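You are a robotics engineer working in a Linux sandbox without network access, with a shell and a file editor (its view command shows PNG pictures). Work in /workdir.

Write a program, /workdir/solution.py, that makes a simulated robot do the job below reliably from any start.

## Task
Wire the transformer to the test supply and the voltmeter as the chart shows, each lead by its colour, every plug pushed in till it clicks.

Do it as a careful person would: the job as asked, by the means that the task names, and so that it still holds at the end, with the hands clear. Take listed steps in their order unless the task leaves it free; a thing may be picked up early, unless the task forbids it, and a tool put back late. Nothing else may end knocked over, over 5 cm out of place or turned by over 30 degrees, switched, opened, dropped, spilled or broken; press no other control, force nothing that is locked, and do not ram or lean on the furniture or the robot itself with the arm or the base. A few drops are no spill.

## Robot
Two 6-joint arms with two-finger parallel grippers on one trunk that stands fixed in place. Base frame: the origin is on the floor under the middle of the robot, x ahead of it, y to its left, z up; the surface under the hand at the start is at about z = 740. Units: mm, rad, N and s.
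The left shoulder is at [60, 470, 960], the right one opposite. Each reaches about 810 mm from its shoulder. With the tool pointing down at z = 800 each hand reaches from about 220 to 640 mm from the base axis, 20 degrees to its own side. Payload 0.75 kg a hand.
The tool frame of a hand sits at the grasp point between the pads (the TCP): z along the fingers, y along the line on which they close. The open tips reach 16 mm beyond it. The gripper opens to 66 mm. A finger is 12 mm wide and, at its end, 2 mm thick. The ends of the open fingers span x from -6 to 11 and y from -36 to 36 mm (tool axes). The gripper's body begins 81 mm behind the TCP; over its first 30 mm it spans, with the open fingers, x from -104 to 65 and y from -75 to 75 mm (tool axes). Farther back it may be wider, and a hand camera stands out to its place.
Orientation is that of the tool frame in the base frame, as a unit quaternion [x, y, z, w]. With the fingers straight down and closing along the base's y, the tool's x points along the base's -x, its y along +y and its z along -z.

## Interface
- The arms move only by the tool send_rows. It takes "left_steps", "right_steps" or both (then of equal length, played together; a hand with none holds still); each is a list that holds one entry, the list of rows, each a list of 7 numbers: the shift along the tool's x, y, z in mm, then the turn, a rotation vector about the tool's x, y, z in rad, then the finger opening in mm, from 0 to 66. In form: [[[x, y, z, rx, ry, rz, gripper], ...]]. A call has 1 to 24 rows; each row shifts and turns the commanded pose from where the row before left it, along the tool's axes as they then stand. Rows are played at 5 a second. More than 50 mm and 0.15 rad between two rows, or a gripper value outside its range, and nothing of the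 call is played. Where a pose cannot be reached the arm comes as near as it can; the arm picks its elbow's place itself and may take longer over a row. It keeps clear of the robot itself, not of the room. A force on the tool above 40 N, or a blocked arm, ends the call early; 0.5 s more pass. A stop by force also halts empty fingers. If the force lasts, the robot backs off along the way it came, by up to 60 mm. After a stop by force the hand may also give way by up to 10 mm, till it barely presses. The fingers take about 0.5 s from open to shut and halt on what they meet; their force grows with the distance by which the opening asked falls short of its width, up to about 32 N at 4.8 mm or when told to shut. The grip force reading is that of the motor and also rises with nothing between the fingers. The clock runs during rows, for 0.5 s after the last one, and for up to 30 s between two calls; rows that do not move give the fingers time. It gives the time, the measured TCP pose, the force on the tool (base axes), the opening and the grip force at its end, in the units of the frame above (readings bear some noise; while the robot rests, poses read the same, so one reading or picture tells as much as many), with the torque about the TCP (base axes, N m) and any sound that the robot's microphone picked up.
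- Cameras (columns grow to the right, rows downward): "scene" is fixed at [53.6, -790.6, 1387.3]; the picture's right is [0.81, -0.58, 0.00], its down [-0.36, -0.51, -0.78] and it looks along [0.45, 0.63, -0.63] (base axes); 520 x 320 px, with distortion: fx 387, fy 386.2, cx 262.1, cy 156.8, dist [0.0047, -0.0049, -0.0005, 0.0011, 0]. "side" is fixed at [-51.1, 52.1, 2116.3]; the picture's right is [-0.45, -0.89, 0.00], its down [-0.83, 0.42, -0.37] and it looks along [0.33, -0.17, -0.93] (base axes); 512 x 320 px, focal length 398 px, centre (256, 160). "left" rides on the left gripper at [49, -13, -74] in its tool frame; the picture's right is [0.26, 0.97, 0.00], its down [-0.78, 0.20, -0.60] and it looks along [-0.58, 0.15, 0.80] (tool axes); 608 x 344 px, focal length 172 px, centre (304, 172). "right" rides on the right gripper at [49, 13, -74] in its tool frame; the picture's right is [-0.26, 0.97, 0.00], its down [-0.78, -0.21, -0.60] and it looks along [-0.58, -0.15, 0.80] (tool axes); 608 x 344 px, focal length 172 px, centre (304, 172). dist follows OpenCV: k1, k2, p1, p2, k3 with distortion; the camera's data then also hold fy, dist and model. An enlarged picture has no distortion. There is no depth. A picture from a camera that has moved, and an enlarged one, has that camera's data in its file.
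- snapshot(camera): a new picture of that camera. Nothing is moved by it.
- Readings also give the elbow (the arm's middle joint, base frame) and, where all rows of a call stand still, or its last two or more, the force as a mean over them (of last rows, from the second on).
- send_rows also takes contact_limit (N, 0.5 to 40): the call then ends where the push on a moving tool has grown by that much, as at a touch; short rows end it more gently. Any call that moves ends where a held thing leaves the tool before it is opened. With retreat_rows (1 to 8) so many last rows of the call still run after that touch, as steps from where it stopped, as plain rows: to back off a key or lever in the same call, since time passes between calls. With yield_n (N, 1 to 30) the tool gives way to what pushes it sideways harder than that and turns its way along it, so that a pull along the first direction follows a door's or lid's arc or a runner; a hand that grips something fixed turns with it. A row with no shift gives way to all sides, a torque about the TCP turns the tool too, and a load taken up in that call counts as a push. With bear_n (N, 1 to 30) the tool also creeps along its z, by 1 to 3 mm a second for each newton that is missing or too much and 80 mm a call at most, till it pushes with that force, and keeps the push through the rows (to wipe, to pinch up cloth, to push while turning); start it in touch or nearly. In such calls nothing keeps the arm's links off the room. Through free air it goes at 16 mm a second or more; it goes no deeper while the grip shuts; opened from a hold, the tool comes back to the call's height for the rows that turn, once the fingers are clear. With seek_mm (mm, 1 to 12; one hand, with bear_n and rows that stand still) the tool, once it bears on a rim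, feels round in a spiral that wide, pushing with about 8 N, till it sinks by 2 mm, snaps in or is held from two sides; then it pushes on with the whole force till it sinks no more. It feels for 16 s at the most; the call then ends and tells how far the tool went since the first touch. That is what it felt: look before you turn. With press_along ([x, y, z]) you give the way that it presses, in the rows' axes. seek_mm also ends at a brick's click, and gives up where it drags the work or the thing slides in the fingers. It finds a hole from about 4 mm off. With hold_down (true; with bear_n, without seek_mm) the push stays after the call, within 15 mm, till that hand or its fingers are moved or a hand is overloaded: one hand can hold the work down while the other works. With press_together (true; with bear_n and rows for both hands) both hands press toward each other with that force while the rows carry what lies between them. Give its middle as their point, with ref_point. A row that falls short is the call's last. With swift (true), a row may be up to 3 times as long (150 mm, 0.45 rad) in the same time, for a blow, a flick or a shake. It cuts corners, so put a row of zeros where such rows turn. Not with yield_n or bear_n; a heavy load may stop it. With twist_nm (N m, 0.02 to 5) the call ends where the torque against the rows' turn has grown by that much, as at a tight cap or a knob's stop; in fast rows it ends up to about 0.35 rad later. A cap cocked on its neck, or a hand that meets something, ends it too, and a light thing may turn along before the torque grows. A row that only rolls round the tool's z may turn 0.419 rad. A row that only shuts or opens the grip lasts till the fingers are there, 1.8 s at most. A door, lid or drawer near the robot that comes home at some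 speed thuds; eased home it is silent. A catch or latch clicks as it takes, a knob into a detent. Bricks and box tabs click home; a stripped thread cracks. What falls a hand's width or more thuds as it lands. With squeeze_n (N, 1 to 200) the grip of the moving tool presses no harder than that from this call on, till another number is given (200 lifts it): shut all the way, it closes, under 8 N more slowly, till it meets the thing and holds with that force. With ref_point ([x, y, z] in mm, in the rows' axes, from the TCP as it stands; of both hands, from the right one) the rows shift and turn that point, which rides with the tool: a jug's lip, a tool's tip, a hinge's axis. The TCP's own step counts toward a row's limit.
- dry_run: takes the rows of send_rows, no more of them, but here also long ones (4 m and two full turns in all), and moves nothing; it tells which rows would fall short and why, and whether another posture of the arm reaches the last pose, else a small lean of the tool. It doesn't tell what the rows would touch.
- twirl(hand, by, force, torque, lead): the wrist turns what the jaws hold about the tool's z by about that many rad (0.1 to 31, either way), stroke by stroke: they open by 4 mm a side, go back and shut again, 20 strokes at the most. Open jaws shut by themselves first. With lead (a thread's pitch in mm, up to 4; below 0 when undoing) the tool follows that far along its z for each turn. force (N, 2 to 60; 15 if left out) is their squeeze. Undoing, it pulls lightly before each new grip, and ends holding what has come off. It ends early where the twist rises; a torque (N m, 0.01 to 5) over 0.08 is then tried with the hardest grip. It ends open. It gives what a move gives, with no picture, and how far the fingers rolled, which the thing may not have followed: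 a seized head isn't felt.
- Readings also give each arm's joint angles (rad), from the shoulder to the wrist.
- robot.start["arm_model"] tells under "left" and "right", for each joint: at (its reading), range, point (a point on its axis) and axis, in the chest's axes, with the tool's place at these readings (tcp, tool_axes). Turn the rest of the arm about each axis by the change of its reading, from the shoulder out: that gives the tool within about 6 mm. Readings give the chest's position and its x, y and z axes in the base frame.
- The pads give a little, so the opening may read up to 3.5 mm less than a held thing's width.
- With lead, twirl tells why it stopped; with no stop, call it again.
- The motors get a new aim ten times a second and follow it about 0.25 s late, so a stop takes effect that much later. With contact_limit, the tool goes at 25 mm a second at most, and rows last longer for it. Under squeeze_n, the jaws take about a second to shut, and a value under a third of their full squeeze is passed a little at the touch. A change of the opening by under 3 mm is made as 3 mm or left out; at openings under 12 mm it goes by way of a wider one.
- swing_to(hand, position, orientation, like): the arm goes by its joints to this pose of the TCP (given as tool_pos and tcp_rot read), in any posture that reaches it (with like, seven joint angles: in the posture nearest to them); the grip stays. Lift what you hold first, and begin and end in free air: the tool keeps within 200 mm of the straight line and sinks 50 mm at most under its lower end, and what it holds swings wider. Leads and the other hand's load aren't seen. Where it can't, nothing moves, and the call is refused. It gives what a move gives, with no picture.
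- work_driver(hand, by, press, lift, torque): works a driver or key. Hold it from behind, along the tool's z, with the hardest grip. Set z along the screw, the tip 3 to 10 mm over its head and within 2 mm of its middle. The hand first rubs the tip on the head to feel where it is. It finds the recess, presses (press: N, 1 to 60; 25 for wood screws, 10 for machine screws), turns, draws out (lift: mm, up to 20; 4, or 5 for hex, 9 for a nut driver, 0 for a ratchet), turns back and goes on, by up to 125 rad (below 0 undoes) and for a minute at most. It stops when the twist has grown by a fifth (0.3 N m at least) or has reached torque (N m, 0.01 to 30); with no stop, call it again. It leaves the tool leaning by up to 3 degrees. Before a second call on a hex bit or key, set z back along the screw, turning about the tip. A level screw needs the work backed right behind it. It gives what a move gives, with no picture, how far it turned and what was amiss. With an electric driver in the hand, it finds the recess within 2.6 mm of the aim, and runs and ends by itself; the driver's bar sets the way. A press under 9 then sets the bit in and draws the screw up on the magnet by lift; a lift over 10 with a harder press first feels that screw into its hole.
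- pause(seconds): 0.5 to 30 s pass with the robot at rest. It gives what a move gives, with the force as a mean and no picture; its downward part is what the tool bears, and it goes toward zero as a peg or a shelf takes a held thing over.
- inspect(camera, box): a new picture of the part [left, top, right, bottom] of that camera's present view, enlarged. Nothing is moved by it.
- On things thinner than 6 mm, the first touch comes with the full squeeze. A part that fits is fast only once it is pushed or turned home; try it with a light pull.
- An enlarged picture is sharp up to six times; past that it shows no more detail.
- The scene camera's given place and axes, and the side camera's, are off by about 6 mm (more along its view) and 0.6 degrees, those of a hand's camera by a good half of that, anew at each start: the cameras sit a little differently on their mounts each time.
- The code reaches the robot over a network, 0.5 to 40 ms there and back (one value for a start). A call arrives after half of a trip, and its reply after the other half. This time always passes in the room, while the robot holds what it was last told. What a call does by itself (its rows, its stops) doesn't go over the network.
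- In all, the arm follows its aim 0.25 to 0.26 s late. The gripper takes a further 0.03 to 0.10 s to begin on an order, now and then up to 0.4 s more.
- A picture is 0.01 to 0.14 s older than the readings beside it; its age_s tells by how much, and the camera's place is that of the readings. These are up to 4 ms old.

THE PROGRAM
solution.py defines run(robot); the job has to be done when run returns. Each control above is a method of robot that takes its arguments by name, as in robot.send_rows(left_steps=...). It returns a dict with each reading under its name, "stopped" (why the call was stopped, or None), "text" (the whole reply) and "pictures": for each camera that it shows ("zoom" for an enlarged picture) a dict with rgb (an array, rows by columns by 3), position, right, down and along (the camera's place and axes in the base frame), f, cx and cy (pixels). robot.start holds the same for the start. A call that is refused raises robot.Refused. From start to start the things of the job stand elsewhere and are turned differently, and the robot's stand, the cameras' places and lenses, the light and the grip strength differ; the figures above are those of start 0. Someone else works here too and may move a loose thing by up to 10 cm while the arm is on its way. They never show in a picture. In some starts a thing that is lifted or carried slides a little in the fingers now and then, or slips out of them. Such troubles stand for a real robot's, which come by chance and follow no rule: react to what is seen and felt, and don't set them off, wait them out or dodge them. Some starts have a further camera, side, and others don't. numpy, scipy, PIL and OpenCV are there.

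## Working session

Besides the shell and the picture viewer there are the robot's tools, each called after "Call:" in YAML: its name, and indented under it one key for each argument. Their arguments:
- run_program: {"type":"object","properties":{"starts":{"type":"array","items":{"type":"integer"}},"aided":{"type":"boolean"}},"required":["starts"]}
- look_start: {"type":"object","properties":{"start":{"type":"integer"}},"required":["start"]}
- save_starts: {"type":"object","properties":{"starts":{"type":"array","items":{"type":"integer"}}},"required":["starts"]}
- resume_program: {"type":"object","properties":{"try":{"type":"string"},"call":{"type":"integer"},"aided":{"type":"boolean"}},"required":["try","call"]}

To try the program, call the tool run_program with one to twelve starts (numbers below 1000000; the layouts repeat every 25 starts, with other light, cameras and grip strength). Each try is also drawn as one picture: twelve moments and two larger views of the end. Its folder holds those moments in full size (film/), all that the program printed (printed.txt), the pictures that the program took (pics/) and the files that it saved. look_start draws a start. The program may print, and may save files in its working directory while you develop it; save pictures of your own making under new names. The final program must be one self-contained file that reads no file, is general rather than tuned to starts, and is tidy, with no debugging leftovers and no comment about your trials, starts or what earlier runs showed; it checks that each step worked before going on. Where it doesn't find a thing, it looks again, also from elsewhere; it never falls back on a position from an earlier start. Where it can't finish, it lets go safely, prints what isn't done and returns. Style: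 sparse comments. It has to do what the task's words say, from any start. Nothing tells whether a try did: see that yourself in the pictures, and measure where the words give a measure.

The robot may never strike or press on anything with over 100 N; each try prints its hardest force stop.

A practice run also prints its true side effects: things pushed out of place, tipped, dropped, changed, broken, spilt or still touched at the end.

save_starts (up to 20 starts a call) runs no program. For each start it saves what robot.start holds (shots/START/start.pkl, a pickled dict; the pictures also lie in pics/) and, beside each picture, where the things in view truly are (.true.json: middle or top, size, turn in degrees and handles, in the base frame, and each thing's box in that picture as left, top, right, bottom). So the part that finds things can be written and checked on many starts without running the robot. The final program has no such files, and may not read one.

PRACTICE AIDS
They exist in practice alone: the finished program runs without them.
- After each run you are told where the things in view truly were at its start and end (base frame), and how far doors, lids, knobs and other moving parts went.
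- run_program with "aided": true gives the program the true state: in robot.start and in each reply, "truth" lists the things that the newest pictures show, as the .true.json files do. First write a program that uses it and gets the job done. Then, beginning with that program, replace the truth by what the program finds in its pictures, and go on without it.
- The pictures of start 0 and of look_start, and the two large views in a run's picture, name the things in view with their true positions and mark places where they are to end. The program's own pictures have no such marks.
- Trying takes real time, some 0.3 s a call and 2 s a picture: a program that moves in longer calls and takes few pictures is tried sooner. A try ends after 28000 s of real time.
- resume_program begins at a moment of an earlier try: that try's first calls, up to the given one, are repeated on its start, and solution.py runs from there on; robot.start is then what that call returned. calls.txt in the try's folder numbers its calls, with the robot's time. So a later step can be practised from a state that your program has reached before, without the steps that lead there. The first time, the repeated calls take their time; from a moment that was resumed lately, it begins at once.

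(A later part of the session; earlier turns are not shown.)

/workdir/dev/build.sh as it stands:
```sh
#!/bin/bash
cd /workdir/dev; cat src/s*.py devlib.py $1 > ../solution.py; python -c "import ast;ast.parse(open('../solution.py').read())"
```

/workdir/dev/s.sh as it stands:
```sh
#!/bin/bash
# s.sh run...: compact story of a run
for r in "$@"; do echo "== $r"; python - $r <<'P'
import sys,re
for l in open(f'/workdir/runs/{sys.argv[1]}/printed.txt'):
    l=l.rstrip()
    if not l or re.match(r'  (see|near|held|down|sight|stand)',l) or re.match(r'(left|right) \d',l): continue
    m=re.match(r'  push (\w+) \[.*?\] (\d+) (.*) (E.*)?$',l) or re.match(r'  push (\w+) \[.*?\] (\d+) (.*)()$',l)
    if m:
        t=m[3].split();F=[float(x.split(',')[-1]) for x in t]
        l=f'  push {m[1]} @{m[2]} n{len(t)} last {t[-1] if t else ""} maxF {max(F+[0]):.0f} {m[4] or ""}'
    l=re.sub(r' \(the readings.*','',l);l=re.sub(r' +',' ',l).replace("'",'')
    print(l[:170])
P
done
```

```bash
cd /workdir; cat dev/src/s4_arm.py
```

```text
# ---------------------------------------------------------------- arms

UPPER_ARM, FOREARM, HAND = np.array([59.55, 0, 300]), 300., 199.7
LOW = np.array([-3.054, -1.815, .035, -3.054, -1.833, -3.054])
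HIGH = np.array([3.054, 1.222, 3.107, 3.054, 2.199, 3.054])
# A joint's aim leads it by SAG, and by PLAY in the way that it moves.
SAG = np.array([0, -18, -4, 0, 0, 0]) * 1e-3
PLAY = np.array([4, 18, 9, 3, 6, 3]) * 1e-3
STIFFNESS = np.array([160, 150, 260, 85, 180, 100]) * 1e3
# Spread of: joint zeros, the bench's place, the camera's turn and shift on its mount
CAL_SIGMA = np.r_[np.radians([1.5, .7, .7, 3.5, 2, 3.5]), 50, 90, 4, np.radians([.35] * 3), 3, 3, 3]
POSE_SIGMA = np.r_[np.radians([.12] * 3), .4, .4, .4]


def camera_axes(picture):
    u, _, vt = np.linalg.svd(np.array([picture['right'], picture['down'], picture['along']]).T)
    return u @ vt


class Arm:
    def __init__(self, robot, side):
        self.robot, self.side = robot, side
        self.sign = 1 if side == 'left' else -1
        start = robot.start
        self.shoulder = np.round(np.array(start['arm_model'][side]['point'][1]) + start['chest position'])
        self.pair, self.clicked = [self], False
        self.read(start)
        self.way, self.sag = np.zeros(6), SAG.copy()
        self.aim, self.grip = self.q.copy(), 66.
        p, R = self.nominal(self.q)
        picture = start['pictures'][side]
        self.mount = R.T @ (picture['position'] - p), R.T @ camera_axes(picture)
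        self.lens = picture['f'], np.array([picture['cx'], picture['cy']])
        self.prior = np.zeros(15)
        self.prior[6:9] = -510, 0, -TABLE_Z
        self.cal, self.cov = self.prior.copy(), np.diag(CAL_SIGMA ** 2)
        self.mount_info, self.mount_seen = np.zeros((6, 6)), np.zeros(6)
        self.sightings = []

    # kinematics

    def nominal(self, q):
        R1 = rz(q[0]) @ ry(q[1])
        R2 = R1 @ ry(q[2])
        R = R2 @ rz(q[3]) @ ry(q[4]) @ rz(q[5])
        return self.shoulder + R1 @ UPPER_ARM + FOREARM * R2[:, 2] + HAND * R[:, 2], R

    def jacobian(self, q):
        R1 = rz(q[0]) @ ry(q[1])
        R2 = R1 @ ry(q[2])
        R3 = R2 @ rz(q[3])
        elbow = self.shoulder + R1 @ UPPER_ARM
        wrist = elbow + FOREARM * R2[:, 2]
        z = (R3 @ ry(q[4]))[:, 2]
        axes = np.array([Z, R1[:, 1], R1[:, 1], R2[:, 2], R3[:, 1], z])
        points = np.array([self.shoulder, self.shoulder, elbow, wrist, wrist, wrist])
        return np.r_[np.cross(axes, wrist + HAND * z - points).T, axes.T]

    def pose(self, q=None, cal=None):
        """The tool in the bench frame."""
        q, cal = self.q if q is None else q, self.cal if cal is None else cal
        p, R = self.nominal(q + cal[:6])
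        return p + cal[6:9], R

    def camera(self, q=None, cal=None):
        cal = self.cal if cal is None else cal
        p, R = self.pose(q, cal)
        return p + R @ (self.mount[0] + cal[12:]), R @ rot(cal[9:12]) @ self.mount[1]

    def solutions(self, p, R):
        """Joint readings, within their ranges or not, that put the tool at this bench pose."""
        w = p - self.cal[6:9] - HAND * R[:, 2] - self.shoulder
        upper, offset = norm(UPPER_ARM), np.arctan2(UPPER_ARM[0], UPPER_ARM[2])
        c = (w @ w - upper ** 2 - FOREARM ** 2) / (2 * upper * FOREARM)
        if abs(c) > 1:
            return []
        waist, bend = np.arctan2(w[1], w[0]), np.arccos(c)
        lean = np.arctan2(np.hypot(w[0], w[1]), w[2]) - np.arctan2(FOREARM * np.sin(bend), upper + FOREARM * c)
        M = (rz(waist) @ ry(lean + bend)).T @ R
        pitch = np.arccos(np.clip(M[2, 2], -1, 1))
        return [wrap(np.array([waist, lean - offset, bend + offset, np.arctan2(s * M[1, 2], s * M[0, 2]), s * pitch,
                               np.arctan2(s * M[2, 1], -s * M[2, 0])]) - self.cal[:6]) for s in (1, -1)]

    def nearest(self, p, R, like=None):
        like = self.q if like is None else like
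        return min(self.solutions(p, R), key=lambda q: abs(q - like).sum(), default=None)

    def with_wrist(self, p, q):
        """These wrist angles, and the first three joints changed to bring the tool to p."""
        q = q.copy()
        for _ in range(5):
            J = self.jacobian(q)[:3, :3]
            q[:3] += np.linalg.solve(J.T @ J + 100 * np.eye(3), J.T @ (p - self.pose(q)[0]))
        return q

    # readings and moves

    def read(self, reply):
        """Take in a reply. The arm at rest creeps a little, so both are read."""
        self.reply = reply
        self.clicked |= 'snap' in str(reply.get('heard'))
        for arm in self.pair:
            joints, p, quaternion, gap, arm.force = (np.array(reply[f'{arm.side}_{key}']) for key in (
                'joint angles', 'tool_pos', 'tcp_rot', 'finger_gap', 'force'))
            arm.q, arm.gap = np.delete(joints, 2) * arm.mirror(), float(gap)
            arm.refine(p, Rotation.from_quat(quaternion).as_matrix())

    def refine(self, p, R):
        """Correct the joint readings to the tool's read pose, which is finer."""
        weight = np.array([10] * 3 + [1200] * 3)
        p0, R0 = self.nominal(self.q)
        J = self.jacobian(self.q) * weight[:, None]
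        self.q = self.q + np.linalg.solve(J.T @ J + 1e5 * np.eye(6), J.T @ (np.r_[p - p0, rotvec(R @ R0.T)] * weight))

    def mirror(self):
        return np.array([-self.sign, 1, 1, -self.sign, 1, -self.sign])

    def play(self, aims, **options):
        """Send these joint aims as rows. Returns False where the arm was stopped."""
        for first in range(0, len(aims), 24):
            part, rows = aims[first:first + 24], []
            p0, R0 = self.nominal(self.aim)
            for aim in part:
                p, R = self.nominal(aim)
                rows.append([*map(float, R0.T @ (p - p0)), *map(float, rotvec(R0.T @ R)), float(self.grip)])
                p0, R0 = p, R
            self.read(self.robot.send_rows(**{self.side + '_steps': [rows]}, **options))
            if self.reply['stopped'] or 'as far as the arm can' in self.reply['text']:
                self.aim, self.way = self.q.copy(), np.zeros(6)
                return False
            self.aim = part[-1]
        return True

    def follow(self, path, speed=20., **options):
        """Move through these joint readings, leading each joint by its play."""
        path = np.array([self.q, *path])
        poses = [self.nominal(q) for q in path]
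        cost = [max(norm(b[0] - a[0]) / speed, norm(rotvec(a[1].T @ b[1])) / .09, abs(dq).max() / .15, 1e-6)
                for a, b, dq in zip(poses, poses[1:], np.diff(path, axis=0))]
        total = np.r_[0, np.cumsum(cost)]
        n = int(np.ceil(total[-1]))
        marks = np.r_[(np.arange(n) + .5) / n, 1] * total[-1] if n > 1 else total[-1:]
        qs = np.array([np.interp(marks, total, column) for column in path.T]).T
        aims, lead, way, last = [], self.aim - self.q, self.way.copy(), self.q.copy()
        for q in qs:
            moves = abs(q - last) > .0012
            turned = moves & (np.sign(q - last) != way)
            way, last = np.where(turned, np.sign(q - last), way), np.where(moves, q, last)
            lead = np.where(turned | (abs(q - self.q) > .15), self.sag + way * PLAY, lead)
            aims.append(np.clip(q + lead, LOW + .004, HIGH - .004))
        self.way = way
        if not self.play(self.spaced(aims), **options):
            return False
        moved = way * (self.q - qs[max(0, len(qs) - 4)] if len(qs) > 3 else self.q - path[0]) > .012
        if not options and abs(self.aim - self.q).max() < .07:
            self.sag[1:3] += (.4 * moved * (self.aim - self.q - way * PLAY - self.sag))[1:3]
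        return True

    def spaced(self, aims):
        out = [self.aim]
        for aim in aims:
            (p0, R0), (p1, R1) = self.nominal(out[-1]), self.nominal(aim)
            n = int(max(norm(p1 - p0) / 45, norm(rotvec(R0.T @ R1)) / .135)) + 1
            out += list(np.linspace(out[-1], aim, n + 1)[1:])
        return out[1:]

    def swing(self, q):
        p, R = self.nominal(q)
        self.read(self.robot.swing_to(
            hand=self.side, position=p.tolist(), orientation=Rotation.from_matrix(R).as_quat().tolist(),
            like=np.insert(q * self.mirror(), 2, 0).tolist()))
        self.aim, self.way = q.copy(), np.zeros(6)

    def path(self, q, via=()):
        """Postures on the way to q, the tool on straight lines through the via points."""
        points = np.array([self.pose()[0], *via, self.pose(q)[0]])
        total = np.r_[0, np.cumsum(norm(np.diff(points, axis=0)) + 1e-3)]
        shares = np.union1d(np.linspace(0, 1, 17)[1:], total[1:] / total[-1])
        path = [self.with_wrist(np.array([np.interp(u * total[-1], total, c) for c in points.T]),
                                self.q + u * (q - self.q)) for u in shares]
        return path[:-1] + [q]

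    def line(self, p, R=None, speed=15., **options):
        """A straight move of the tool."""
        p0, R0 = self.pose()
        turn = np.zeros(3) if R is None else rotvec(R @ R0.T)
        n = int(max(norm(p - p0) / 12, norm(turn) / .08)) + 1
        path = [self.q]
        for u in np.arange(1, n + 1) / n:
            q = self.nearest(p0 + u * (p - p0), rot(u * turn) @ R0, path[-1])
            if q is None:
                return False
            path.append(q)
        return self.follow(path[1:], speed, **options)

    def relax(self):
        self.way = np.zeros(6)
        return self.play(self.spaced([self.q + self.sag]))

    def fingers(self, opening):
        self.grip = opening
        return self.play([self.aim] * 3)

    # pictures and calibration

    def look(self, at=None, width=200):
        """A picture, enlarged round a bench point if one is given."""
        t, R = self.camera()
        if at is None:
            picture = self.robot.snapshot(camera=self.side)['pictures'][self.side]
        else:
            f, c = self.lens
            d = (at - t) @ R
            half = width / 2 * c / c[0]
            middle = np.clip(c + f * d[:2] / max(d[2], 1), half, 2 * c - half)
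            box = [int(round(v)) for v in (*(middle - half), *(middle + half))]
            picture = self.robot.inspect(camera=self.side, box=box)['pictures']['zoom']
        R = camera_axes(picture) @ self.mount[1].T
        self.refine(picture['position'] - R @ self.mount[0], R)
        view = View(picture, *self.camera())
        view.open = view.mask.copy()
        p, R = self.pose()
        for side in (-1, 1):
            for piece in (FINGER_TIP, FINGER_ROOT):
                view.hide(p + finger(piece, self.gap, side) @ R.T, .004 if self.mount_info.any() else .05)
        view.hide(p + np.array([[x, y, -62] for x in (-14, 25) for y in (-85, 85)]) @ R.T)
        return view

    def hidden(self, q, points):
        """How many of these bench points the open fingers would hide from the camera."""
        p, R = self.pose(q)
        t, C = self.mount

        def pixels(P):
            d = (P - t) @ C
            return (d[:, :2] / np.maximum(d[:, 2:], 1)).astype(np.float32)

        hulls = [cv2.convexHull(pixels(finger(FINGER_TIP, 66, side))) for side in (-1, 1)]
        return sum(cv2.pointPolygonTest(hull, tuple(map(float, uv)), True) > -.05
                   for hull in hulls for uv in pixels((points - p) @ R))

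    def check_fingers(self, view):
        """Find the camera's place on its mount from the open fingers' edges."""
        edges, pose, mask = finger_edges(self.gap), (view.t, view.R), view.mask
        view.t, view.R, view.mask = *self.mount, view.open
        edges.slide(view, 14)
        ok, seen, H = edges.fit(view, np.diag(CAL_SIGMA[9:] ** 2), (8, 6, 4, 3, 2))
        if ok.sum() > .8 * len(ok):
            x = np.r_[rotvec(view.R @ self.mount[1].T), view.t - self.mount[0]]
            self.mount_seen, self.mount_info = x, np.linalg.inv(
                np.linalg.inv(H + np.diag(CAL_SIGMA[9:] ** -2.) / 9) + np.diag([1e-6] * 3 + [.1] * 3))
            self.calibrate()
        (view.t, view.R), view.mask = pose, mask

    def camera_slopes(self, q):
        t, R = self.camera(q)
        steps = np.diag(CAL_SIGMA * 1e-3)
        moved = [self.camera(q, self.cal + step) for step in steps]
        turns = rotvec(np.array([m[1] for m in moved]) @ R.T)
        return t, R, (np.c_[turns, np.array([m[0] for m in moved]) - t] / steps.sum(1)[:, None]).T

    def calibrate(self):
        for _ in range(3 if len(self.sightings) < 6 else 1):
            H = np.diag(CAL_SIGMA ** -2.)
            g = H @ (self.prior - self.cal)
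            H[9:, 9:] += self.mount_info
            g[9:] += self.mount_info @ (self.mount_seen - self.cal[9:])
            for q, t_seen, R_seen, info in self.sightings:
                t, R, J = self.camera_slopes(q)
                r = np.r_[rotvec(R_seen @ R.T), t_seen - t]
                w = 1 / (1 + r @ info @ r / 25) if len(self.sightings) > 5 else 1
                H += w * J.T @ info @ J
                g += w * J.T @ info @ r
            self.cov = np.linalg.inv(H)
            self.cal = self.cal + self.cov @ g

    def sight_panels(self, view, edges):
        """Fit the instruments' fronts in the view and learn from it. Returns whether they fit."""
        t, R, J = self.camera_slopes(self.q)
        cov = 2 * J @ self.cov @ J.T + np.diag(4 * POSE_SIGMA ** 2)
        doubt = np.sqrt(np.trace(cov[:3, :3]) + np.trace(cov[3:, 3:]) / (t[0] ** 2 + t[2] ** 2))
        for attempt in range(4 if doubt > .04 else 1):
            view.t, view.R = t, R
            if doubt > .04 and match_sketch(view, cov) < .5:
                continue
            edges.slide(view, min(.035, 1.5 * doubt) * view.f)
            ok, seen, H = edges.fit(view, cov, (6, 5, 4, 3, 2.5, 2) if doubt > .015 else (4, 3, 2))
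            view.fit = ok.sum(), seen.sum(), doubt  # DEV
            if ok.sum() > max(70, (.66 if doubt > .015 else .5) * seen.sum()):
                info = np.linalg.inv(np.linalg.inv(H + np.linalg.inv(cov) / 100) + np.diag(POSE_SIGMA ** 2))
                self.sightings.append((self.q.copy(), view.t, view.R, info))
                self.calibrate()
                return True
        view.t, view.R = t, R
        return False
```

```bash
cd /workdir; dev/build.sh; cat dev/src/s3_plug.py
```

```text
# ---------------------------------------------------------------- plugs

HUES = {'green': -133, 'blue': 120}


def table_colour(view):
    v, u = np.mgrid[4:view.mask.shape[0]:8, 4:view.mask.shape[1]:8]
    uv = np.c_[u.ravel(), v.ravel()]
    d = np.c_[(uv - view.c) / view.f, np.ones(len(uv))] @ view.R.T
    P = view.t - d * view.t[2] / np.minimum(d[:, 2:], -1e-3)
    rgb = view.rgb[uv[:, 1], uv[:, 0]]
    ok = (view.shows(uv) & (P[:, 0] > -300) & (P[:, 0] < -3) & (abs(P[:, 1]) < 550)
          & (rgb.min(1) > .65 * rgb.max(1)) & (rgb.max(1) > 60))
    if ok.sum() < 30:
        return np.array([150., 158., 137.])
    level = rgb[ok].mean(1)
    return np.median(rgb[ok] / level[:, None], 0) * np.percentile(level, 60)


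def likeness(rgb, colour):
    """How much each pixel, given relative to the table's colour, looks like this lead."""
    top = rgb.max(-1)
    a, b = ((rgb[..., k] - rgb[..., 1]) / (top + .1) for k in (0, 2))
    chroma = np.hypot(a, b)
    if colour == 'black':
        # Shadows keep the table's tint; the plug does not, save on its darkest facets.
        tint = a + .6 * b + .25 * ramp(top, .27, .14)
        return ramp(chroma, .27, .17) * ramp(tint, -.045, .025) * ramp(top - .3 * ramp(tint, 0, .08), .7, .35)
    hue = np.degrees(np.arctan2(b, a))
    # Bright light pales brown toward red's hue, but red is then the stronger colour.
    redder = hue + 13 + 28 * (np.clip(chroma, .42, .75) - .42)
    if colour == 'red':
        return ramp(chroma, .12, .28) * ramp(redder, -3, 3) * ramp(hue, 30, 15)
    if colour == 'brown':
        return ramp(chroma, .12, .25) * ramp(redder, 3, -3) * ramp(hue, -72, -59)
    return ramp(chroma, .12, .28) * ramp(abs(hue - HUES[colour]), 26, 16)


class Plug:
    """A plug's pose: p is the middle of the body's front, A's first column the pin's way."""

    def __init__(self, colour, p, A):
        self.colour, self.p, self.A = colour, p, A
        self.score = self.fit = self.crowd = 0.

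    @property
    def axis(self):
        return self.A[:, 0]

    @property
    def yaw(self):
        return np.degrees(np.arctan2(self.axis[1], self.axis[0]))

    def at(self, s):
        return self.p + np.multiply.outer(s, self.axis)

    def into(self, p, R):
        return Plug(self.colour, R.T @ (self.p - p), R.T @ self.A)

    def out_of(self, p, R):
        return Plug(self.colour, R @ self.p + p, R @ self.A)

    def moved(self, x):
        """Turned and shifted in its own axes, about the middle of the body."""
        A = self.A @ rot(x[:3])
        return Plug(self.colour, self.at(-BODY / 2) + self.A @ x[3:] + BODY / 2 * A[:, 0], A)

    def hull(self, radius=7.5, ends=(1, -BODY - CONE)):
        return np.array([self.p + self.A @ [s, radius * np.cos(a), radius * np.sin(a)]
                         for s in ends for a in np.arange(8) * np.pi / 4])

    def plausible(self):
        return self.score > .45 and self.fit > .55 or self.score > .72 and self.fit > .25


def plug_pattern():
    """Points (along, across) on and beside a plug, with weights for its colour."""
    body = np.linspace(-BODY + 2.5, -2.5, 7)
    groups = (([(s, w) for s in body for w in (-4.7, -1.7, 1.7, 4.7)], .8),
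              ([(-BODY - s, 0) for s in (2, 5, 8, 11)], .2),
              ([(s, w) for s in body for w in (-9, 9)], -.5),
              ([(s, w) for s in (2.5, 5) for w in (-4.5, 4.5)], -.3),
              ([(s, 0) for s in (4, 7, 10)], -.1),
              ([(-BODY - s, w) for s in (3, 6) for w in (-6.5, 6.5)], -.2))
    return (np.array([p for points, _ in groups for p in points]),
            np.array([w / len(points) for points, w in groups for _ in points]))


PATTERN, PATTERN_WEIGHT = plug_pattern()
MAP_X, MAP_Y, MAP_STEP = -276., -620., 1.5
MAP_POINTS = np.stack(np.meshgrid(MAP_X + MAP_STEP * np.arange(330), MAP_Y + MAP_STEP * np.arange(827),
                                  [FLAT], indexing='ij'), -1)[:, :, 0].astype(np.float32)


def top_view(view):
    """The picture laid out on the table, in units of the table's colour, and its px/mm there."""
    uv = view.project(MAP_POINTS, view.t.astype(np.float32), view.R.astype(np.float32))
    ray = MAP_POINTS - view.t
    depth = np.maximum(ray @ view.R[:, 2], 1)
    detail = view.f / depth * view.t[2] / norm(ray) * view.shows(uv)
    return sample(view.rgb, uv) / table_colour(view).astype(np.float32), detail


def lying_plugs(rgb, known, colour, least=.52):
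    """Plugs of one colour in a top view, the best first."""
    rows, cols = np.nonzero(known)
    if not len(rows):
        return []
    window = np.s_[rows.min():rows.max() + 1, cols.min():cols.max() + 1]
    like = np.where(known, likeness(rgb, colour), .35)[window].astype(np.float32)
    best, way = np.zeros_like(like), np.zeros_like(like)
    for yaw in np.radians(np.arange(0, 360, 10)):
        kernel = np.zeros((41, 41), np.float32)
        at = ((PATTERN + [BODY / 2, 0]) @ rz(yaw)[:2, :2].T / MAP_STEP + 20).round().astype(int)
        np.add.at(kernel, tuple(at.T), PATTERN_WEIGHT)
        value = cv2.filter2D(like, -1, kernel)
        way[value > best] = yaw
        best = np.maximum(best, value)
    best *= known[window]
    plugs = []
    while best.max() > least and len(plugs) < 5:
        i, j = np.unravel_index(best.argmax(), best.shape)
        A = rz(way[i, j])
        plugs.append(Plug(colour, MAP_POINTS[window][i, j] + BODY / 2 * A[:, 0], A))
        cv2.circle(best, (int(j), int(i)), 7, 0, -1)
        ends = [(int(j + s * A[1, 0]), int(i + s * A[0, 0])) for s in (-16, 12)]
        cv2.line(best, *ends, 0, 9)
    return plugs


def on_map(image, P):
    return sample(image, ((np.atleast_2d(P)[:, 1::-1] - [MAP_Y, MAP_X]) / MAP_STEP)[None])[0]


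def along_cord(cord, plug, step=5.):
    """Places on a plug's cord: (the place, the plug as it would lie with the cord straight)."""
    like = cv2.GaussianBlur(cord.astype(np.float32), (0, 0), 1.)
    paths, ways, scores = plug.at(-BODY - CONE)[None, None], np.radians([plug.yaw + 180]), np.zeros(1)
    for _ in range(24):
        turns = np.tile(np.radians([-22, -10, 0, 10, 22]), len(ways))
        paths, ways = paths.repeat(5, 0), ways.repeat(5) + turns
        ends = paths[:, -1] + step * np.c_[np.cos(ways), np.sin(ways), 0 * ways]
        scores = scores.repeat(5) + on_map(like, ends) - 1.5 * turns ** 2
        best = np.argsort(-scores)[:150]
        paths, ways, scores = np.concatenate([paths, ends[:, None]], 1)[best], ways[best], scores[best]
    path, places = paths[0], []
    seen = on_map(like, path) > .35
    for k in range(2, len(path) - 1):
        if k > 3 and not seen[k - 4:k].any():
            break
        if seen[k - 1:k + 2].all():
            way, place = unit(path[k - 1] - path[k + 1]), -BODY - CONE - k * step
            places.append((place, Plug(plug.colour, path[k] - place * way, rz(np.arctan2(way[1], way[0])))))
    return places


def crowding(view, plug):
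    """How much of the ground on which the fingers would come down is taken by cords (0 to 1)."""
    spots = [(s, side * w, -3) for s in range(-34, -9, 2) for w in (8.5, 10, 11.5, 13, 14.5) for side in (-1, 1)]
    uv = view.project(plug.p + np.array(spots) @ plug.A.T)
    rgb = sample(view.rgb, uv[None])[0] / table_colour(view)
    cord = np.max([likeness(rgb, colour) for colour in CHART if not colour == plug.colour == 'black'], 0)
    return ramp((cord * view.shows(uv)).mean(), .04, .2)


def plug_outline(plug, eye):
    """Edge points in the plug's axes as seen from eye."""
    eye = plug.A.T @ (eye - plug.p)
    a = (np.arange(8) + .5) * np.pi / 4
    corner = FLAT / np.cos(np.pi / 8) * np.c_[0 * a, np.cos(a), np.sin(a)]
    face = np.c_[0 * a, np.cos(a - np.pi / 8), np.sin(a - np.pi / 8)]
    lit = (face @ eye - FLAT) / norm(eye) > .14
    across = unit(np.cross(X, eye))
    e = Edges()
    for k in range(8):
        c, d = corner[k], corner[k - 1]
        if lit[k] != lit[(k + 1) % 8]:
            e.line(c - 1.5 * X, c - (BODY - 3) * X, c, 20, 'side')
        elif lit[k] and min(unit(eye) @ face[k], unit(eye) @ face[(k + 1) % 8]) > .35:
            e.line(c - 1.5 * X, c - (BODY - 1.5) * X, across, 10, 'facet', weight=.5)
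        for s, way, cover, part in ((0, 1, 2.8, 'front'), (-BODY, -1, 4.8, 'rear')):
            if lit[k] != (way * (eye[0] - s) > 0):
                for u in (.2, .4, .6, .8):
                    P = .94 * (d + u * (c - d)) + s * X
                    if abs(P @ across) > cover:
                        e.add(P[None], unit(c - d), way * X, True, 1.5, part)
    for side in (-1, 1):
        w = side * across
        e.line(3 * X + 1.7 * w, (PIN - 2.5) * X + 1.7 * w, w, 8, 'pin', weight=.5)
    e.line(PIN * X - .5 * across, PIN * X + .5 * across, X, 3, 'tip')
    return e


def outline_in(view, plug):
    e = plug_outline(plug, view.t)
    return e, *image_normals(view, plug.p + e.P @ plug.A.T, e.T @ plug.A.T, e.N @ plug.A.T)[:2]


def fit_plug(view, plug, sigma):
    """The plug's pose that fits the picture, near the given one. sigma: degrees, mm in its axes."""
    sigma = np.r_[np.radians(sigma[:3]), sigma[3:]]
    rgb = view.rgb / table_colour(view).astype(np.float32)
    like = likeness(cv2.GaussianBlur(rgb, (0, 0), .8), plug.colour).astype(np.float32)
    like[view.mask == 0] = .4
    scale = view.f / ((plug.at(-BODY / 2) - view.t) @ view.R[:, 2])
    outline, _, normals = outline_in(view, plug)
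    share = dict(side=.25, facet=0, front=.3, rear=.05, pin=.15, tip=.1)
    if not view.shows(view.project(plug.at(np.array([0., 6.])))).any():
        share['rear'] = .3
    weight = np.array([share[part] / (outline.part == part).sum() for part in outline.part])

    def colour_score(xs, blur):
        axis = rot(xs[:, :3])[:, :, 0] @ plug.A.T
        middle = plug.at(-BODY / 2) + xs[:, 3:] @ plug.A.T
        across = unit(np.cross(axis, view.t - middle))
        P = middle[:, None] + (PATTERN[:, :1] + BODY / 2) * axis[:, None] + PATTERN[:, 1:] * across[:, None]
        return sample(cv2.GaussianBlur(like, (0, 0), blur), view.project(P)) @ PATTERN_WEIGHT

    def score(xs, k):
        blur = max(1., scale * .75 ** k * 1.6)
        gy, gx = np.gradient(cv2.GaussianBlur(np.log(rgb + .15), (0, 0), blur), axis=(0, 1))
        P = (outline.P + BODY / 2 * X) @ rot(xs[:, :3]).transpose(0, 2, 1) + xs[:, None, 3:]
        uv = view.project(plug.at(-BODY / 2) + P @ plug.A.T)
        slope = norm(sample(gx, uv) * normals[:, :1] + sample(gy, uv) * normals[:, 1:])
        return colour_score(xs, 1.5 * blur) + np.where(view.shows(uv), np.tanh(4 * blur * slope), .3) @ weight

    x, _ = search(score, np.diag(sigma ** 2), 7, 1000)
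    x[0] = 0
    steps = np.diag([1e-4] * 3 + [1e-2] * 3)
    for reach in (1.5, 1., .7, .5, .4):
        reach = max(2., np.round(2 * reach * scale) / 2)
        e, uv, n = outline_in(view, plug.moved(x))
        at, values = profiles(np.dstack([rgb, like]), uv, n, reach)
        slope = norm(gaussian_filter1d(values[..., :3], 2, 1, order=1))
        drop = ramp(-gaussian_filter1d(values[..., 3], 4, 1, order=1), 0, .05)
        rim = np.isin(e.part, ('side', 'front', 'rear'))
        d, height = peaks(at, slope * np.where(rim[:, None], .25 + .75 * drop, 1), reach)
        d += peaks(*rebase(at, slope, d), 1.)[0]
        found = uv + d[:, None] * n
        seen = view.shows(uv + 2 * n)
        ok = seen & (height > .012) & (abs(d) < reach)
        for _ in range(3):
            poses = [plug.moved(x + step) for step in np.r_[np.zeros((1, 6)), steps]]
            uvs = np.array([view.project(q.p + e.P @ q.A.T) for q in poses])
            r = ((found - uvs[0]) * n).sum(1)
            J = (((uvs[1:] - uvs[0]) * n).sum(-1) / steps.sum(1)[:, None]).T
            w = ok * e.weight / (1 + (2.5 * r / reach) ** 2) ** 2
            H = J.T @ (J * w[:, None]) + np.diag(sigma ** -2.)
            x += np.linalg.solve(H, J.T @ (w * r) - x / sigma ** 2)
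    fitted, good = plug.moved(x), ok & (abs(r) < 1.3)
    fitted.score = float(colour_score(x[None], scale * .7)[0])
    groups = (('side',), ('front',), ('pin', 'tip')) if seen[e.part == 'front'].any() else (('side',), ('rear',))
    fitted.fit = np.mean([good[k].sum() / max(3, seen[k].sum()) for k in (np.isin(e.part, g) for g in groups)])
    fitted.debug = dict(found=found, uv=uvs[0], ok=ok, r=r, n=n, e=e, H=H, x=x, like=like)  # DEV
    return fitted


def plug_in_socket(view, seat):
    """The plug that stands in this seat, judged by its rear half, or None."""
    mask, best = view.mask.copy(), None
    like = likeness(view.rgb / table_colour(view), seat.colour)
    for gap in (.5, 4, 7.5, 11):
        guess = Plug(seat.colour, seat.at(-gap), seat.A)
        view.hide(guess.hull(11, (PIN + 2, -6)))
        plug = fit_plug(view, guess, [1, 2, 2, 1.2, 1, .7])
        view.mask = mask.copy()
        plug.score = sample(like, view.project(plug.at(np.linspace(-26, -4, 23)))[None]).mean()
        if plug.score > .5 and plug.fit > (best.fit + .15 if best else .35):
            best = plug
    return best


def rebase(at, response, centre):
    """Short pieces of the profiles round the given places."""
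    near = np.arange(-7, 7.1, .5)
    return near, np.array([np.interp(c + near, at, line) for c, line in zip(centre, response)])
```

Call:
run_program:
  starts: [4,24]
  aided: true

```text
start 4: the program ran to its end; ended at 685 s after 680 calls; force stops 0; side effects: none; picture: runs/024_start4/film.png
truly, at the start (base frame, mm): brown lead middle [300.0, 51.0, 743.0]; brown plug middle [391.0, 117.0, 746.0], turned -73.0 degrees; brown plug middle [412.0, 48.0, 746.0], turned -73.0 degrees; blue lead middle [344.0, 150.0, 743.0]; blue plug middle [427.0, 220.0, 746.0], turned -63.0 degrees; blue plug middle [460.0, 156.0, 746.0], turned -63.0 degrees; green lead middle [361.0, -61.0, 743.0]; green plug middle [471.0, -38.0, 746.0], turned -97.0 degrees; green plug middle [462.0, -110.0, 746.0], turned -97.0 degrees; black lead middle [342.0, -371.0, 743.0]; black plug middle [446.0, -329.0, 746.0], turned -87.0 degrees; black plug middle [450.0, -401.0, 746.0], turned -87.0 degrees; red lead middle [263.0, -102.0, 744.0]; red plug middle [372.0, -73.0, 747.0], turned -93.0 degrees; red plug middle [367.0, -144.0, 746.0], turned -93.0 degrees; rewound transformer middle [587.0, -50.0, 792.0], turned -90.0 degrees
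truly, at the end (base frame, mm): brown lead middle [425.0, 94.0, 762.0]; brown plug middle [507.0, 203.0, 788.0], turned -89.0 degrees; brown plug middle [507.0, -30.0, 788.0], turned -90.0 degrees; blue lead middle [427.0, 82.0, 769.0]; blue plug middle [506.0, 6.0, 788.0], turned -91.0 degrees; blue plug middle [507.0, 165.0, 788.0], turned -89.0 degrees; green lead middle [415.0, 89.0, 772.0]; green plug middle [507.0, 42.0, 788.0], turned -91.0 degrees; green plug middle [506.0, 127.0, 788.0], turned -90.0 degrees; black lead middle [418.0, -155.0, 778.0]; black plug middle [506.0, -235.0, 788.0], turned -90.0 degrees; black plug middle [507.0, -77.0, 788.0], turned -89.0 degrees; red lead middle [421.0, -214.0, 770.0]; red plug middle [506.0, -275.0, 788.0], turned -90.0 degrees; red plug middle [507.0, -148.0, 788.0], turned -89.0 degrees

start 24: the program ran to its end; ended at 670 s after 662 calls; force stops 0; side effects: none; picture: runs/024_start24/film.png
truly, at the start (base frame, mm): brown lead middle [327.0, 73.0, 743.0]; brown plug middle [417.0, 140.0, 746.0], turned -72.0 degrees; brown plug middle [439.0, 71.0, 746.0], turned -72.0 degrees; blue lead middle [394.0, 247.0, 743.0]; blue plug middle [479.0, 320.0, 746.0], turned -68.0 degrees; blue plug middle [506.0, 253.0, 746.0], turned -68.0 degrees; green lead middle [353.0, -70.0, 743.0]; green plug middle [437.0, 4.0, 746.0], turned -68.0 degrees; green plug middle [464.0, -62.0, 746.0], turned -68.0 degrees; black lead middle [330.0, -318.0, 743.0]; black plug middle [442.0, -313.0, 746.0], turned -107.0 degrees; black plug middle [422.0, -382.0, 746.0], turned -107.0 degrees; red lead middle [312.0, -203.0, 743.0]; red plug middle [412.0, -151.0, 746.0], turned -81.0 degrees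; red plug middle [423.0, -222.0, 746.0], turned -81.0 degrees; rewound transformer middle [587.0, -50.0, 792.0], turned -90.0 degrees
truly, at the end (base frame, mm): brown lead middle [421.0, 87.0, 763.0]; brown plug middle [506.0, 203.0, 788.0], turned -89.0 degrees; brown plug middle [507.0, -30.0, 788.0], turned -91.0 degrees; blue lead middle [426.0, 88.0, 772.0]; blue plug middle [507.0, 6.0, 788.0], turned -91.0 degrees; blue plug middle [507.0, 165.0, 788.0], turned -89.0 degrees; green lead middle [438.0, 89.0, 750.0]; green plug middle [481.0, -3.0, 746.0], turned -167.0 degrees; green plug middle [506.0, 42.0, 788.0], turned -90.0 degrees; black lead middle [419.0, -154.0, 776.0]; black plug middle [507.0, -235.0, 788.0], turned -90.0 degrees; black plug middle [507.0, -76.0, 788.0], turned -89.0 degrees; red lead middle [421.0, -213.0, 769.0]; red plug middle [507.0, -275.0, 788.0], turned -90.0 degrees; red plug middle [507.0, -148.0, 788.0], turned -89.0 degrees
```

```bash
cd /workdir; dev/s.sh 024_start4 024_start24
```

```text
== 024_start4
brown [-108. 101. 7.] 17 c0.6 -> primary 230 V (right, 30, 8) t 50.3 82
 push True @166 n25 last 21:13.2,-1.3,0.4,17 maxF 33 E[-0.3 -1.8 -0.7] y1 p0/2
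brown [-129. 170. 6.] 18 c1.0 -> supply L (left, 25, 0) t 114.2 177
 push True @260 n25 last 23:13.1,1.8,1.0,26 maxF 32 E[-1.4 0. 0.8] y2 p0/1
blue [-70. 212. 8.] 31 c0.4 -> supply N (left, 30, 0) t 170.7 280
 push True @365 n25 last 23:12.2,0.4,1.0,29 maxF 29 E[-1.3 -0.1 0.9] y1 p0/0
blue [-94. 274. 8.] 12 c0.1 -> primary 0 (left, 30, 0) t 227.8 376
 push True @447 n19 last 12:11.9,0.2,0.4,12 maxF 20 E[-1.6 -0. 0.4] y0 p-0/0
red [-153. -92. 8.] -3 c0.1 -> secondary 24 V (right, 20, 0) t 280.5 460
 push True @534 n20 last 15:12.9,-1.4,0.2,16 maxF 26 E[-1.6 -1.9 -0.9] y0 p0/1
red [-144. -8. 7.] 46 c0.0 -> voltmeter V (right, 25, -16) t 333.2 545
 push True @632 n27 last 24:12.9,-1.8,0.2,32 maxF 36 E[-0.6 -2.3 -0.8] y-1 p-0/2
green [-49. 15. 7.] -8 c0.2 -> transformer earth (left, 35, -24) t 393.4 645
 push True @716 n17 last 11:12.2,-0.4,0.5,11 maxF 22 E[-2.3 -1. 0.4] y-1 p0/-1
green [-58. -56. 8.] -27 c0.0 -> supply earth None t 451.3 727
 relocate 5.4 right 30 0 True -18 [-62.66 -53.28 7.3 ] -27 -> [-100. 40. 6.47] 736
green [-96. 21. 7.] -31 c0.0 -> supply earth (left, 30, 0) t 483.8 762
 push True @848 n26 last 21:15.0,0.3,0.7,17 maxF 33 E[ 1.5 -0.3 0.6] y-0 p0/1
 transformer 178 178
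 transformer at [-0.61 -0.28 0. ] -0.0
black [ -74. -276. 6.] 3 c0.0 -> voltmeter COM (right, 30, -16) t 551.9 865
 push True @942 n22 last 20:12.6,-2.0,0.7,25 maxF 29 E[-0.9 -2.6 -0.4] y-1 p0/2
black [ -69. -343. 7.] -32 c0.0 -> secondary 0 (right, 30, 0) t 606.4 953
 push True @1040 n27 last 24:13.3,-2.0,0.6,19 maxF 25 E[-1.2 -2.4 -0.6] y-0 p0/2
seated 10 time 685.1 677.8
== 024_start24
brown [-104. 192. 7.] 18 c0.0 -> supply L (left, 30, 0) t 49.9 84
 push True @161 n21 last 17:12.3,-0.3,0.4,23 maxF 23 E[-1.2 -0.9 0.4] y-0 p-0/1
brown [-79. 130. 7.] -29 c0.0 -> primary 230 V (left, 30, 8) t 103.8 172
 push True @256 n25 last 21:13.3,1.2,0.5,20 maxF 29 E[-1.2 -0.3 0.5] y1 p0/1
green [-56. -9. 7.] 22 c0.0 -> transformer earth (right, 30, 0) t 164.7 276
 push True @343 n17 last 10:11.8,0.9,0.3,34 maxF 35 E[-1.7 0.3 0.2] y-1 p0/0
green [-67. 63. 7.] -65 c0.0 -> supply earth (left, 30, 24) t 213.6 354
TROUBLE the fingers shut to 0.0 mm, not on the green lead 367
green [-39. 50. 6.] -76 c0.2 -> supply earth None t 236.8 375
TROUBLE the green plug cannot be brought within reach of supply earth 386
green [-39. 50. 7.] -77 c0.0 -> supply earth None t 254.0 392
TROUBLE the green plug cannot be brought within reach of supply earth 403
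green [-39. 50. 6.] -77 c0.0 -> supply earth None t 271.6 409
TROUBLE the green plug cannot be brought within reach of supply earth 420
green [-39. 50. 6.] -77 c0.0 -> supply earth None t 289.2 426
TROUBLE the green plug cannot be brought within reach of supply earth 437
blue [-14. 306. 6.] 23 c0.0 -> supply N (left, 30, -24) t 306.8 445
 push True @520 n21 last 16:13.1,-0.7,0.4,15 maxF 25 E[-1.4 -1.3 0.4] y-1 p0/0
blue [-41. 372. 8.] 24 c0.0 -> primary 0 (left, 30, 0) t 357.0 531
 push True @598 n16 last 10:12.3,0.4,0.6,26 maxF 30 E[-1.2 -0. 0.5] y-0 p0/1
red [-109. -98. 7.] 9 c0.3 -> secondary 24 V (right, 30, 0) t 410.3 611
TROUBLE the plug does not lie in the fingers as it should 636
red [ -95. -168. 6.] -12 c0.0 -> secondary 24 V (right, 30, 0) t 447.8 654
 push True @733 n15 last 8:12.6,0.8,0.8,14 maxF 25 E[-1.9 0.3 0.7] y-0 p0/0
red [-84. -21. 7.] 18 c0.0 -> voltmeter V (right, 30, 0) t 502.7 744
 push True @816 n19 last 14:12.5,0.8,0.3,18 maxF 25 E[-2. 0.4 0.2] y-0 p0/0
black [ -78. -260. 7.] -17 c0.0 -> voltmeter COM (right, 30, 0) t 554.3 829
 push True @900 n19 last 11:12.4,0.7,0.3,9 maxF 20 E[-2.1 0.1 0.2] y-1 p0/0
black [ -97. -327. 6.] -38 c0.0 -> secondary 0 (right, 30, 0) t 604.5 911
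 push True @984 n20 last 15:12.5,0.6,0.5,13 maxF 28 E[-2. 0.1 0.5] y-1 p0/0
green [-39. 50. 7.] -78 c1.0 -> supply earth None t 656.8 995
TROUBLE the green plug cannot be brought within reach of supply earth 1005
seated 9 time 670.4 663.9
```

```bash
cd /workdir; grep -n "" runs/024_start24/printed.txt | sed -n 50,100p | cut -c1-220; cat dev/d4.py; cat dev/d3.py; python dev/d4.py 024_start24 344 376
```

```text
50:  see green [-83.4  57.2   7.5] 23 0.83 0.94 c1.0 E[-1.6 -0.4  1.5] y1 p2/0 275
51:green [-56.  -9.   7.] 22 c0.0 -> transformer earth ('right', 30, 0) t 164.7 276
52:  see green [-56.1  -9.9   9.1] 23 0.96 0.62 c0.0 E[-1.3 -1.4  3.1] y1 p-0/0 278
53:  down 0 [0.8 0.6 0.9] [ -9.2 -10.1   6. ]
54:  held [33.3  0.4 31.6] ax 30.6 1.2 0.83 0.77 E[-0.8 -0.6 -0.6] y0 p-0/0 289
55:  held [34.2  0.5 29.9] ax 27.0 1.2 0.84 0.85 E[-1.2 -0.6 -0.1] y-3 p3/0 293
56:  sight left True 442 499 [0.4 0.3 1.7]
57:  held [32.1  0.4 30.7] ax 30.5 1.2 0.57 0.89 E[-1.6  0.3  0.8] y1 p-3/2 298
58:  sight right True 210 211 [-0.4 -0.   0.1]
59:  held [33.   0.3 31.2] ax 30.5 0.8 0.78 0.95 E[-1.6 -0.4  0.5] y1 p-3/2 300
60:  sight left True 442 491 [-0.   0.1  1.1]
61:  held [32.3  0.3 30.4] ax 30.3 0.8 0.72 0.95 E[-2.2  0.   0.1] y-0 p0/0 305
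62:  near [-3.4  0.2  0.1] [-0.  -0.2]
63:  push True [-26.  -20.2   6.9] 343 0:-0.6,1.7,1.9,16 0:0.3,0.6,1.5,24 0:1.5,0.1,0.4,23 0:1.8,0.1,0.3,24 1:2.2,0.7,0.5,23 3:2.3,0.8,0.5,16 4:3.1,0.1,0.6,21 5:3.8,0.3,0.7,25 5:6.4,0.4,0.5,24 5:7.6,0.6,0.6,35 5:8.3,0.6,
64:  see green [-66.6  62.5   6.6] -65 1.00 0.75 c0.0 E[-1.7  0.2  0.6] y-0 p-0/0 353
65:green [-67.  63.   7.] -65 c0.0 -> supply earth ('left', 30, 24) t 213.6 354
66:  see green [-66.   61.9   6.5] -66 0.94 0.93 c0.0 E[-1.1 -0.4  0.5] y-1 p2/0 357
67:  down 0 [ 0.5 -1.6  3.2] [-14.1  14.7  10.2]
68:TROUBLE the fingers shut to 0.0 mm, not on the green lead 367
69:  see green [-39.2  50.2   6.4] -76 0.96 0.72 c0.2 E[-1.2 -0.1  0.5] y1 p-3/0 374
70:green [-39.  50.   6.] -76 c0.2 -> supply earth None t 236.8 375
71:TROUBLE the green plug cannot be brought within reach of supply earth 386
72:  see green [-39.1  50.2   6.9] -77 1.00 0.91 c0.0 E[-1.1 -0.1  0.9] y-0 p-1/0 391
73:green [-39.  50.   7.] -77 c0.0 -> supply earth None t 254.0 392
74:TROUBLE the green plug cannot be brought within reach of supply earth 403
75:  see green [-39.1  50.1   6.4] -77 1.00 0.89 c0.0 E[-1.1 -0.2  0.4] y-0 p-1/0 408
76:green [-39.  50.   6.] -77 c0.0 -> supply earth None t 271.6 409
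77:TROUBLE the green plug cannot be brought within reach of supply earth 420
78:  see green [-39.   49.9   6.3] -77 0.99 0.93 c0.0 E[-1.1 -0.4  0.3] y-0 p-1/0 425
79:green [-39.  50.   6.] -77 c0.0 -> supply earth None t 289.2 426
80:TROUBLE the green plug cannot be brought within reach of supply earth 437
81:  see blue [-13.9 306.    6.4] 23 0.98 0.99 c0.0 E[-1.1 -0.6  0.3] y1 p4/0 442
82:  see blue [-40.7 372.8   6.7] 21 0.96 0.88 c0.0 E[-0.9 -0.7  0.6] y-1 p3/0 444
83:blue [-14. 306.   6.] 23 c0.0 -> supply N ('left', 30, -24) t 306.8 445
84:  see blue [-13.8 306.1   6.7] 23 0.98 0.92 c0.0 E[-1.  -0.5  0.7] y1 p4/0 447
85:  down 0 [ 1.6 -0.1  0.7] [-3.3  4.3  6.3]
86:  held [33.1  1.3 30.5] ax 30.4 1.7 0.78 0.92 E[-1.8 -0.5 -0.1] y0 p0/-1 458
87:  held [34.1  1.1 29.1] ax 25.9 1.0 0.83 1.00 E[-2.2 -0.7 -0.5] y0 p5/-1 462
88:  sight right True 152 152 [-0.1  0.  -0.1]
89:  held [33.3  1.  29.3] ax 29.4 1.2 0.55 0.95 E[-1.9 -1.7  0.7] y0 p-4/4 467
90:  sight left True 126 127 [ 0.4  0.1 -0.2]
91:  held [33.8  1.  29.6] ax 29.4 1.2 0.73 0.84 E[-1.8 -0.9  1.1] y0 p-4/4 469
92:  sight right True 164 165 [-0.4 -0.2  0.4]
93:  held [33.2  1.  29.4] ax 29.2 1.2 0.59 0.93 E[-1.7 -1.4  0.4] y0 p0/0 474
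94:  near [-3.5 -0.2 -0.2] [-0.2 -0.2]
95:  push True [-13.1  -4.7  -6.2] 520 0:-2.1,0.9,0.2,14 0:-0.2,0.7,0.9,14 0:0.4,-0.0,-0.2,16 1:1.0,-0.3,0.8,11 2:2.8,-0.7,0.5,10 2:3.2,-0.8,-0.0,18 3:3.5,-0.8,0.2,7 4:3.5,-1.0,0.2,4 5:4.0,-0.9,0.5,5 6:6.8,-0.6,0.3,17 6:
96:  see blue [-40.7 372.3   8.1] 24 0.99 0.87 c0.0 E[-0.9 -0.3  2.1] y0 p3/0 530
97:blue [-41. 372.   8.] 24 c0.0 -> primary 0 ('left', 30, 0) t 357.0 531
98:  see blue [-41.5 371.6   6.8] 24 0.98 0.96 c0.0 E[-1.7 -1.   0.8] y-0 p3/0 533
99:  down 0 [ 0.9 -0.3  0.8] [-8.7  5.7  4.1]
100:  held [33.1  0.4 30.9] ax 30.1 0.1 0.81 0.78 E[-2.1 -0.4  0.4] y-0 p0/0 544
exec(open('off.py').read())
# usage: d4.py run lo hi [cols scale]: all pictures
L=load(sys.argv[1]);lo,hi=int(sys.argv[2]),int(sys.argv[3]);ims=[]
cols=int(sys.argv[4]) if len(sys.argv)>4 else 3
sc=float(sys.argv[5]) if len(sys.argv)>5 else .7
for i,(n,kw,r) in enumerate(L):
    if n in('inspect','snapshot') and lo<=i<=hi:
        im=list(r['pictures'].values())[0]['rgb'][::-1,::-1,::-1].copy()
        cv2.putText(im,f"{i} {kw['camera']}",(5,20),0,.7,(0,0,255),2);ims.append(im)
cv2.imwrite('../v/m.png',cv2.resize(grid(ims,cols),None,fx=sc,fy=sc,interpolation=cv2.INTER_AREA))
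exec(open('off.py').read())
L=load(sys.argv[1]);lo,hi=int(sys.argv[2]),int(sys.argv[3])
last=None
for i,(n,kw,r) in enumerate(L):
    if r and r.get('truth'):
        t=[t for t in r['truth'] if 'transf' in t['name']]
        if t:
            s=(np.round(t[0]['centre'],0).tolist(),round(t[0]['yaw']))
            if s!=last: print('T',i,s);last=s
    if lo<=i<=hi and n=='send_rows':
        h='left' if 'left_steps' in kw else 'right'
        print(i,h,len(kw[h+'_steps'][0]),r[h+'_tool_pos'],r[h+'_force'],r[h+'_finger_gap'],r.get('heard'),r['stopped'])Traceback (most recent call last):
  File "/workdir/dev/d4.py", line 1, in <module>
    exec(open('off.py').read())
         ~~~~^^^^^^^^^^
FileNotFoundError: [Errno 2] No such file or directory: 'off.py'
```

```bash
cd /workdir/dev; python d3.py 024_start24 354 372; python d4.py 024_start24 350 378 2 0.9
```

```text
T 0 ([587.0, -50.0, 792.0], -90)
354 right 16 [288.6, -396.7, 1002.9] [10.1, 6.7, 3.3] 66.0 None None
355 left 16 [409.5, 38.6, 814.1] [-7.4, 10.9, 5.0] 49.9 None None
358 left 3 [409.5, 36.4, 814.0] [-5.7, 6.2, 4.2] 0.0 None None
359 left 4 [421.6, 28.9, 795.2] [-9.1, 10.5, 6.6] 0.0 None None
360 left 3 [429.0, 21.0, 778.9] [-8.9, 10.7, 5.6] 0.0 None None
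361 left 3 [429.0, 19.9, 778.7] [-6.8, 6.0, 5.5] 26.0 None None
362 left 1 [428.8, 22.0, 776.8] [-0.1, -3.5, 4.7] 26.0 None None
363 left 3 [432.8, 17.8, 770.4] [-8.6, 11.9, 6.2] 26.0 None None
364 left 1 [436.1, 14.1, 765.1] [-11.5, 13.9, 7.6] 26.0 None None
365 left 1 [437.5, 12.5, 764.4] [-14.1, 14.7, 10.2] 26.0 None None
366 left 3 [439.8, 14.7, 760.5] [-3.5, 4.4, 7.4] 0.0 None None
367 left 3 [444.4, 19.1, 760.5] [-7.6, 13.8, 10.3] 23.9 None None
368 left 6 [418.2, 41.1, 814.2] [9.1, -11.3, -9.1] 26.0 None None
370 left 10 [393.8, 1.4, 872.4] [-6.6, 16.8, 1.9] 66.0 None None
```

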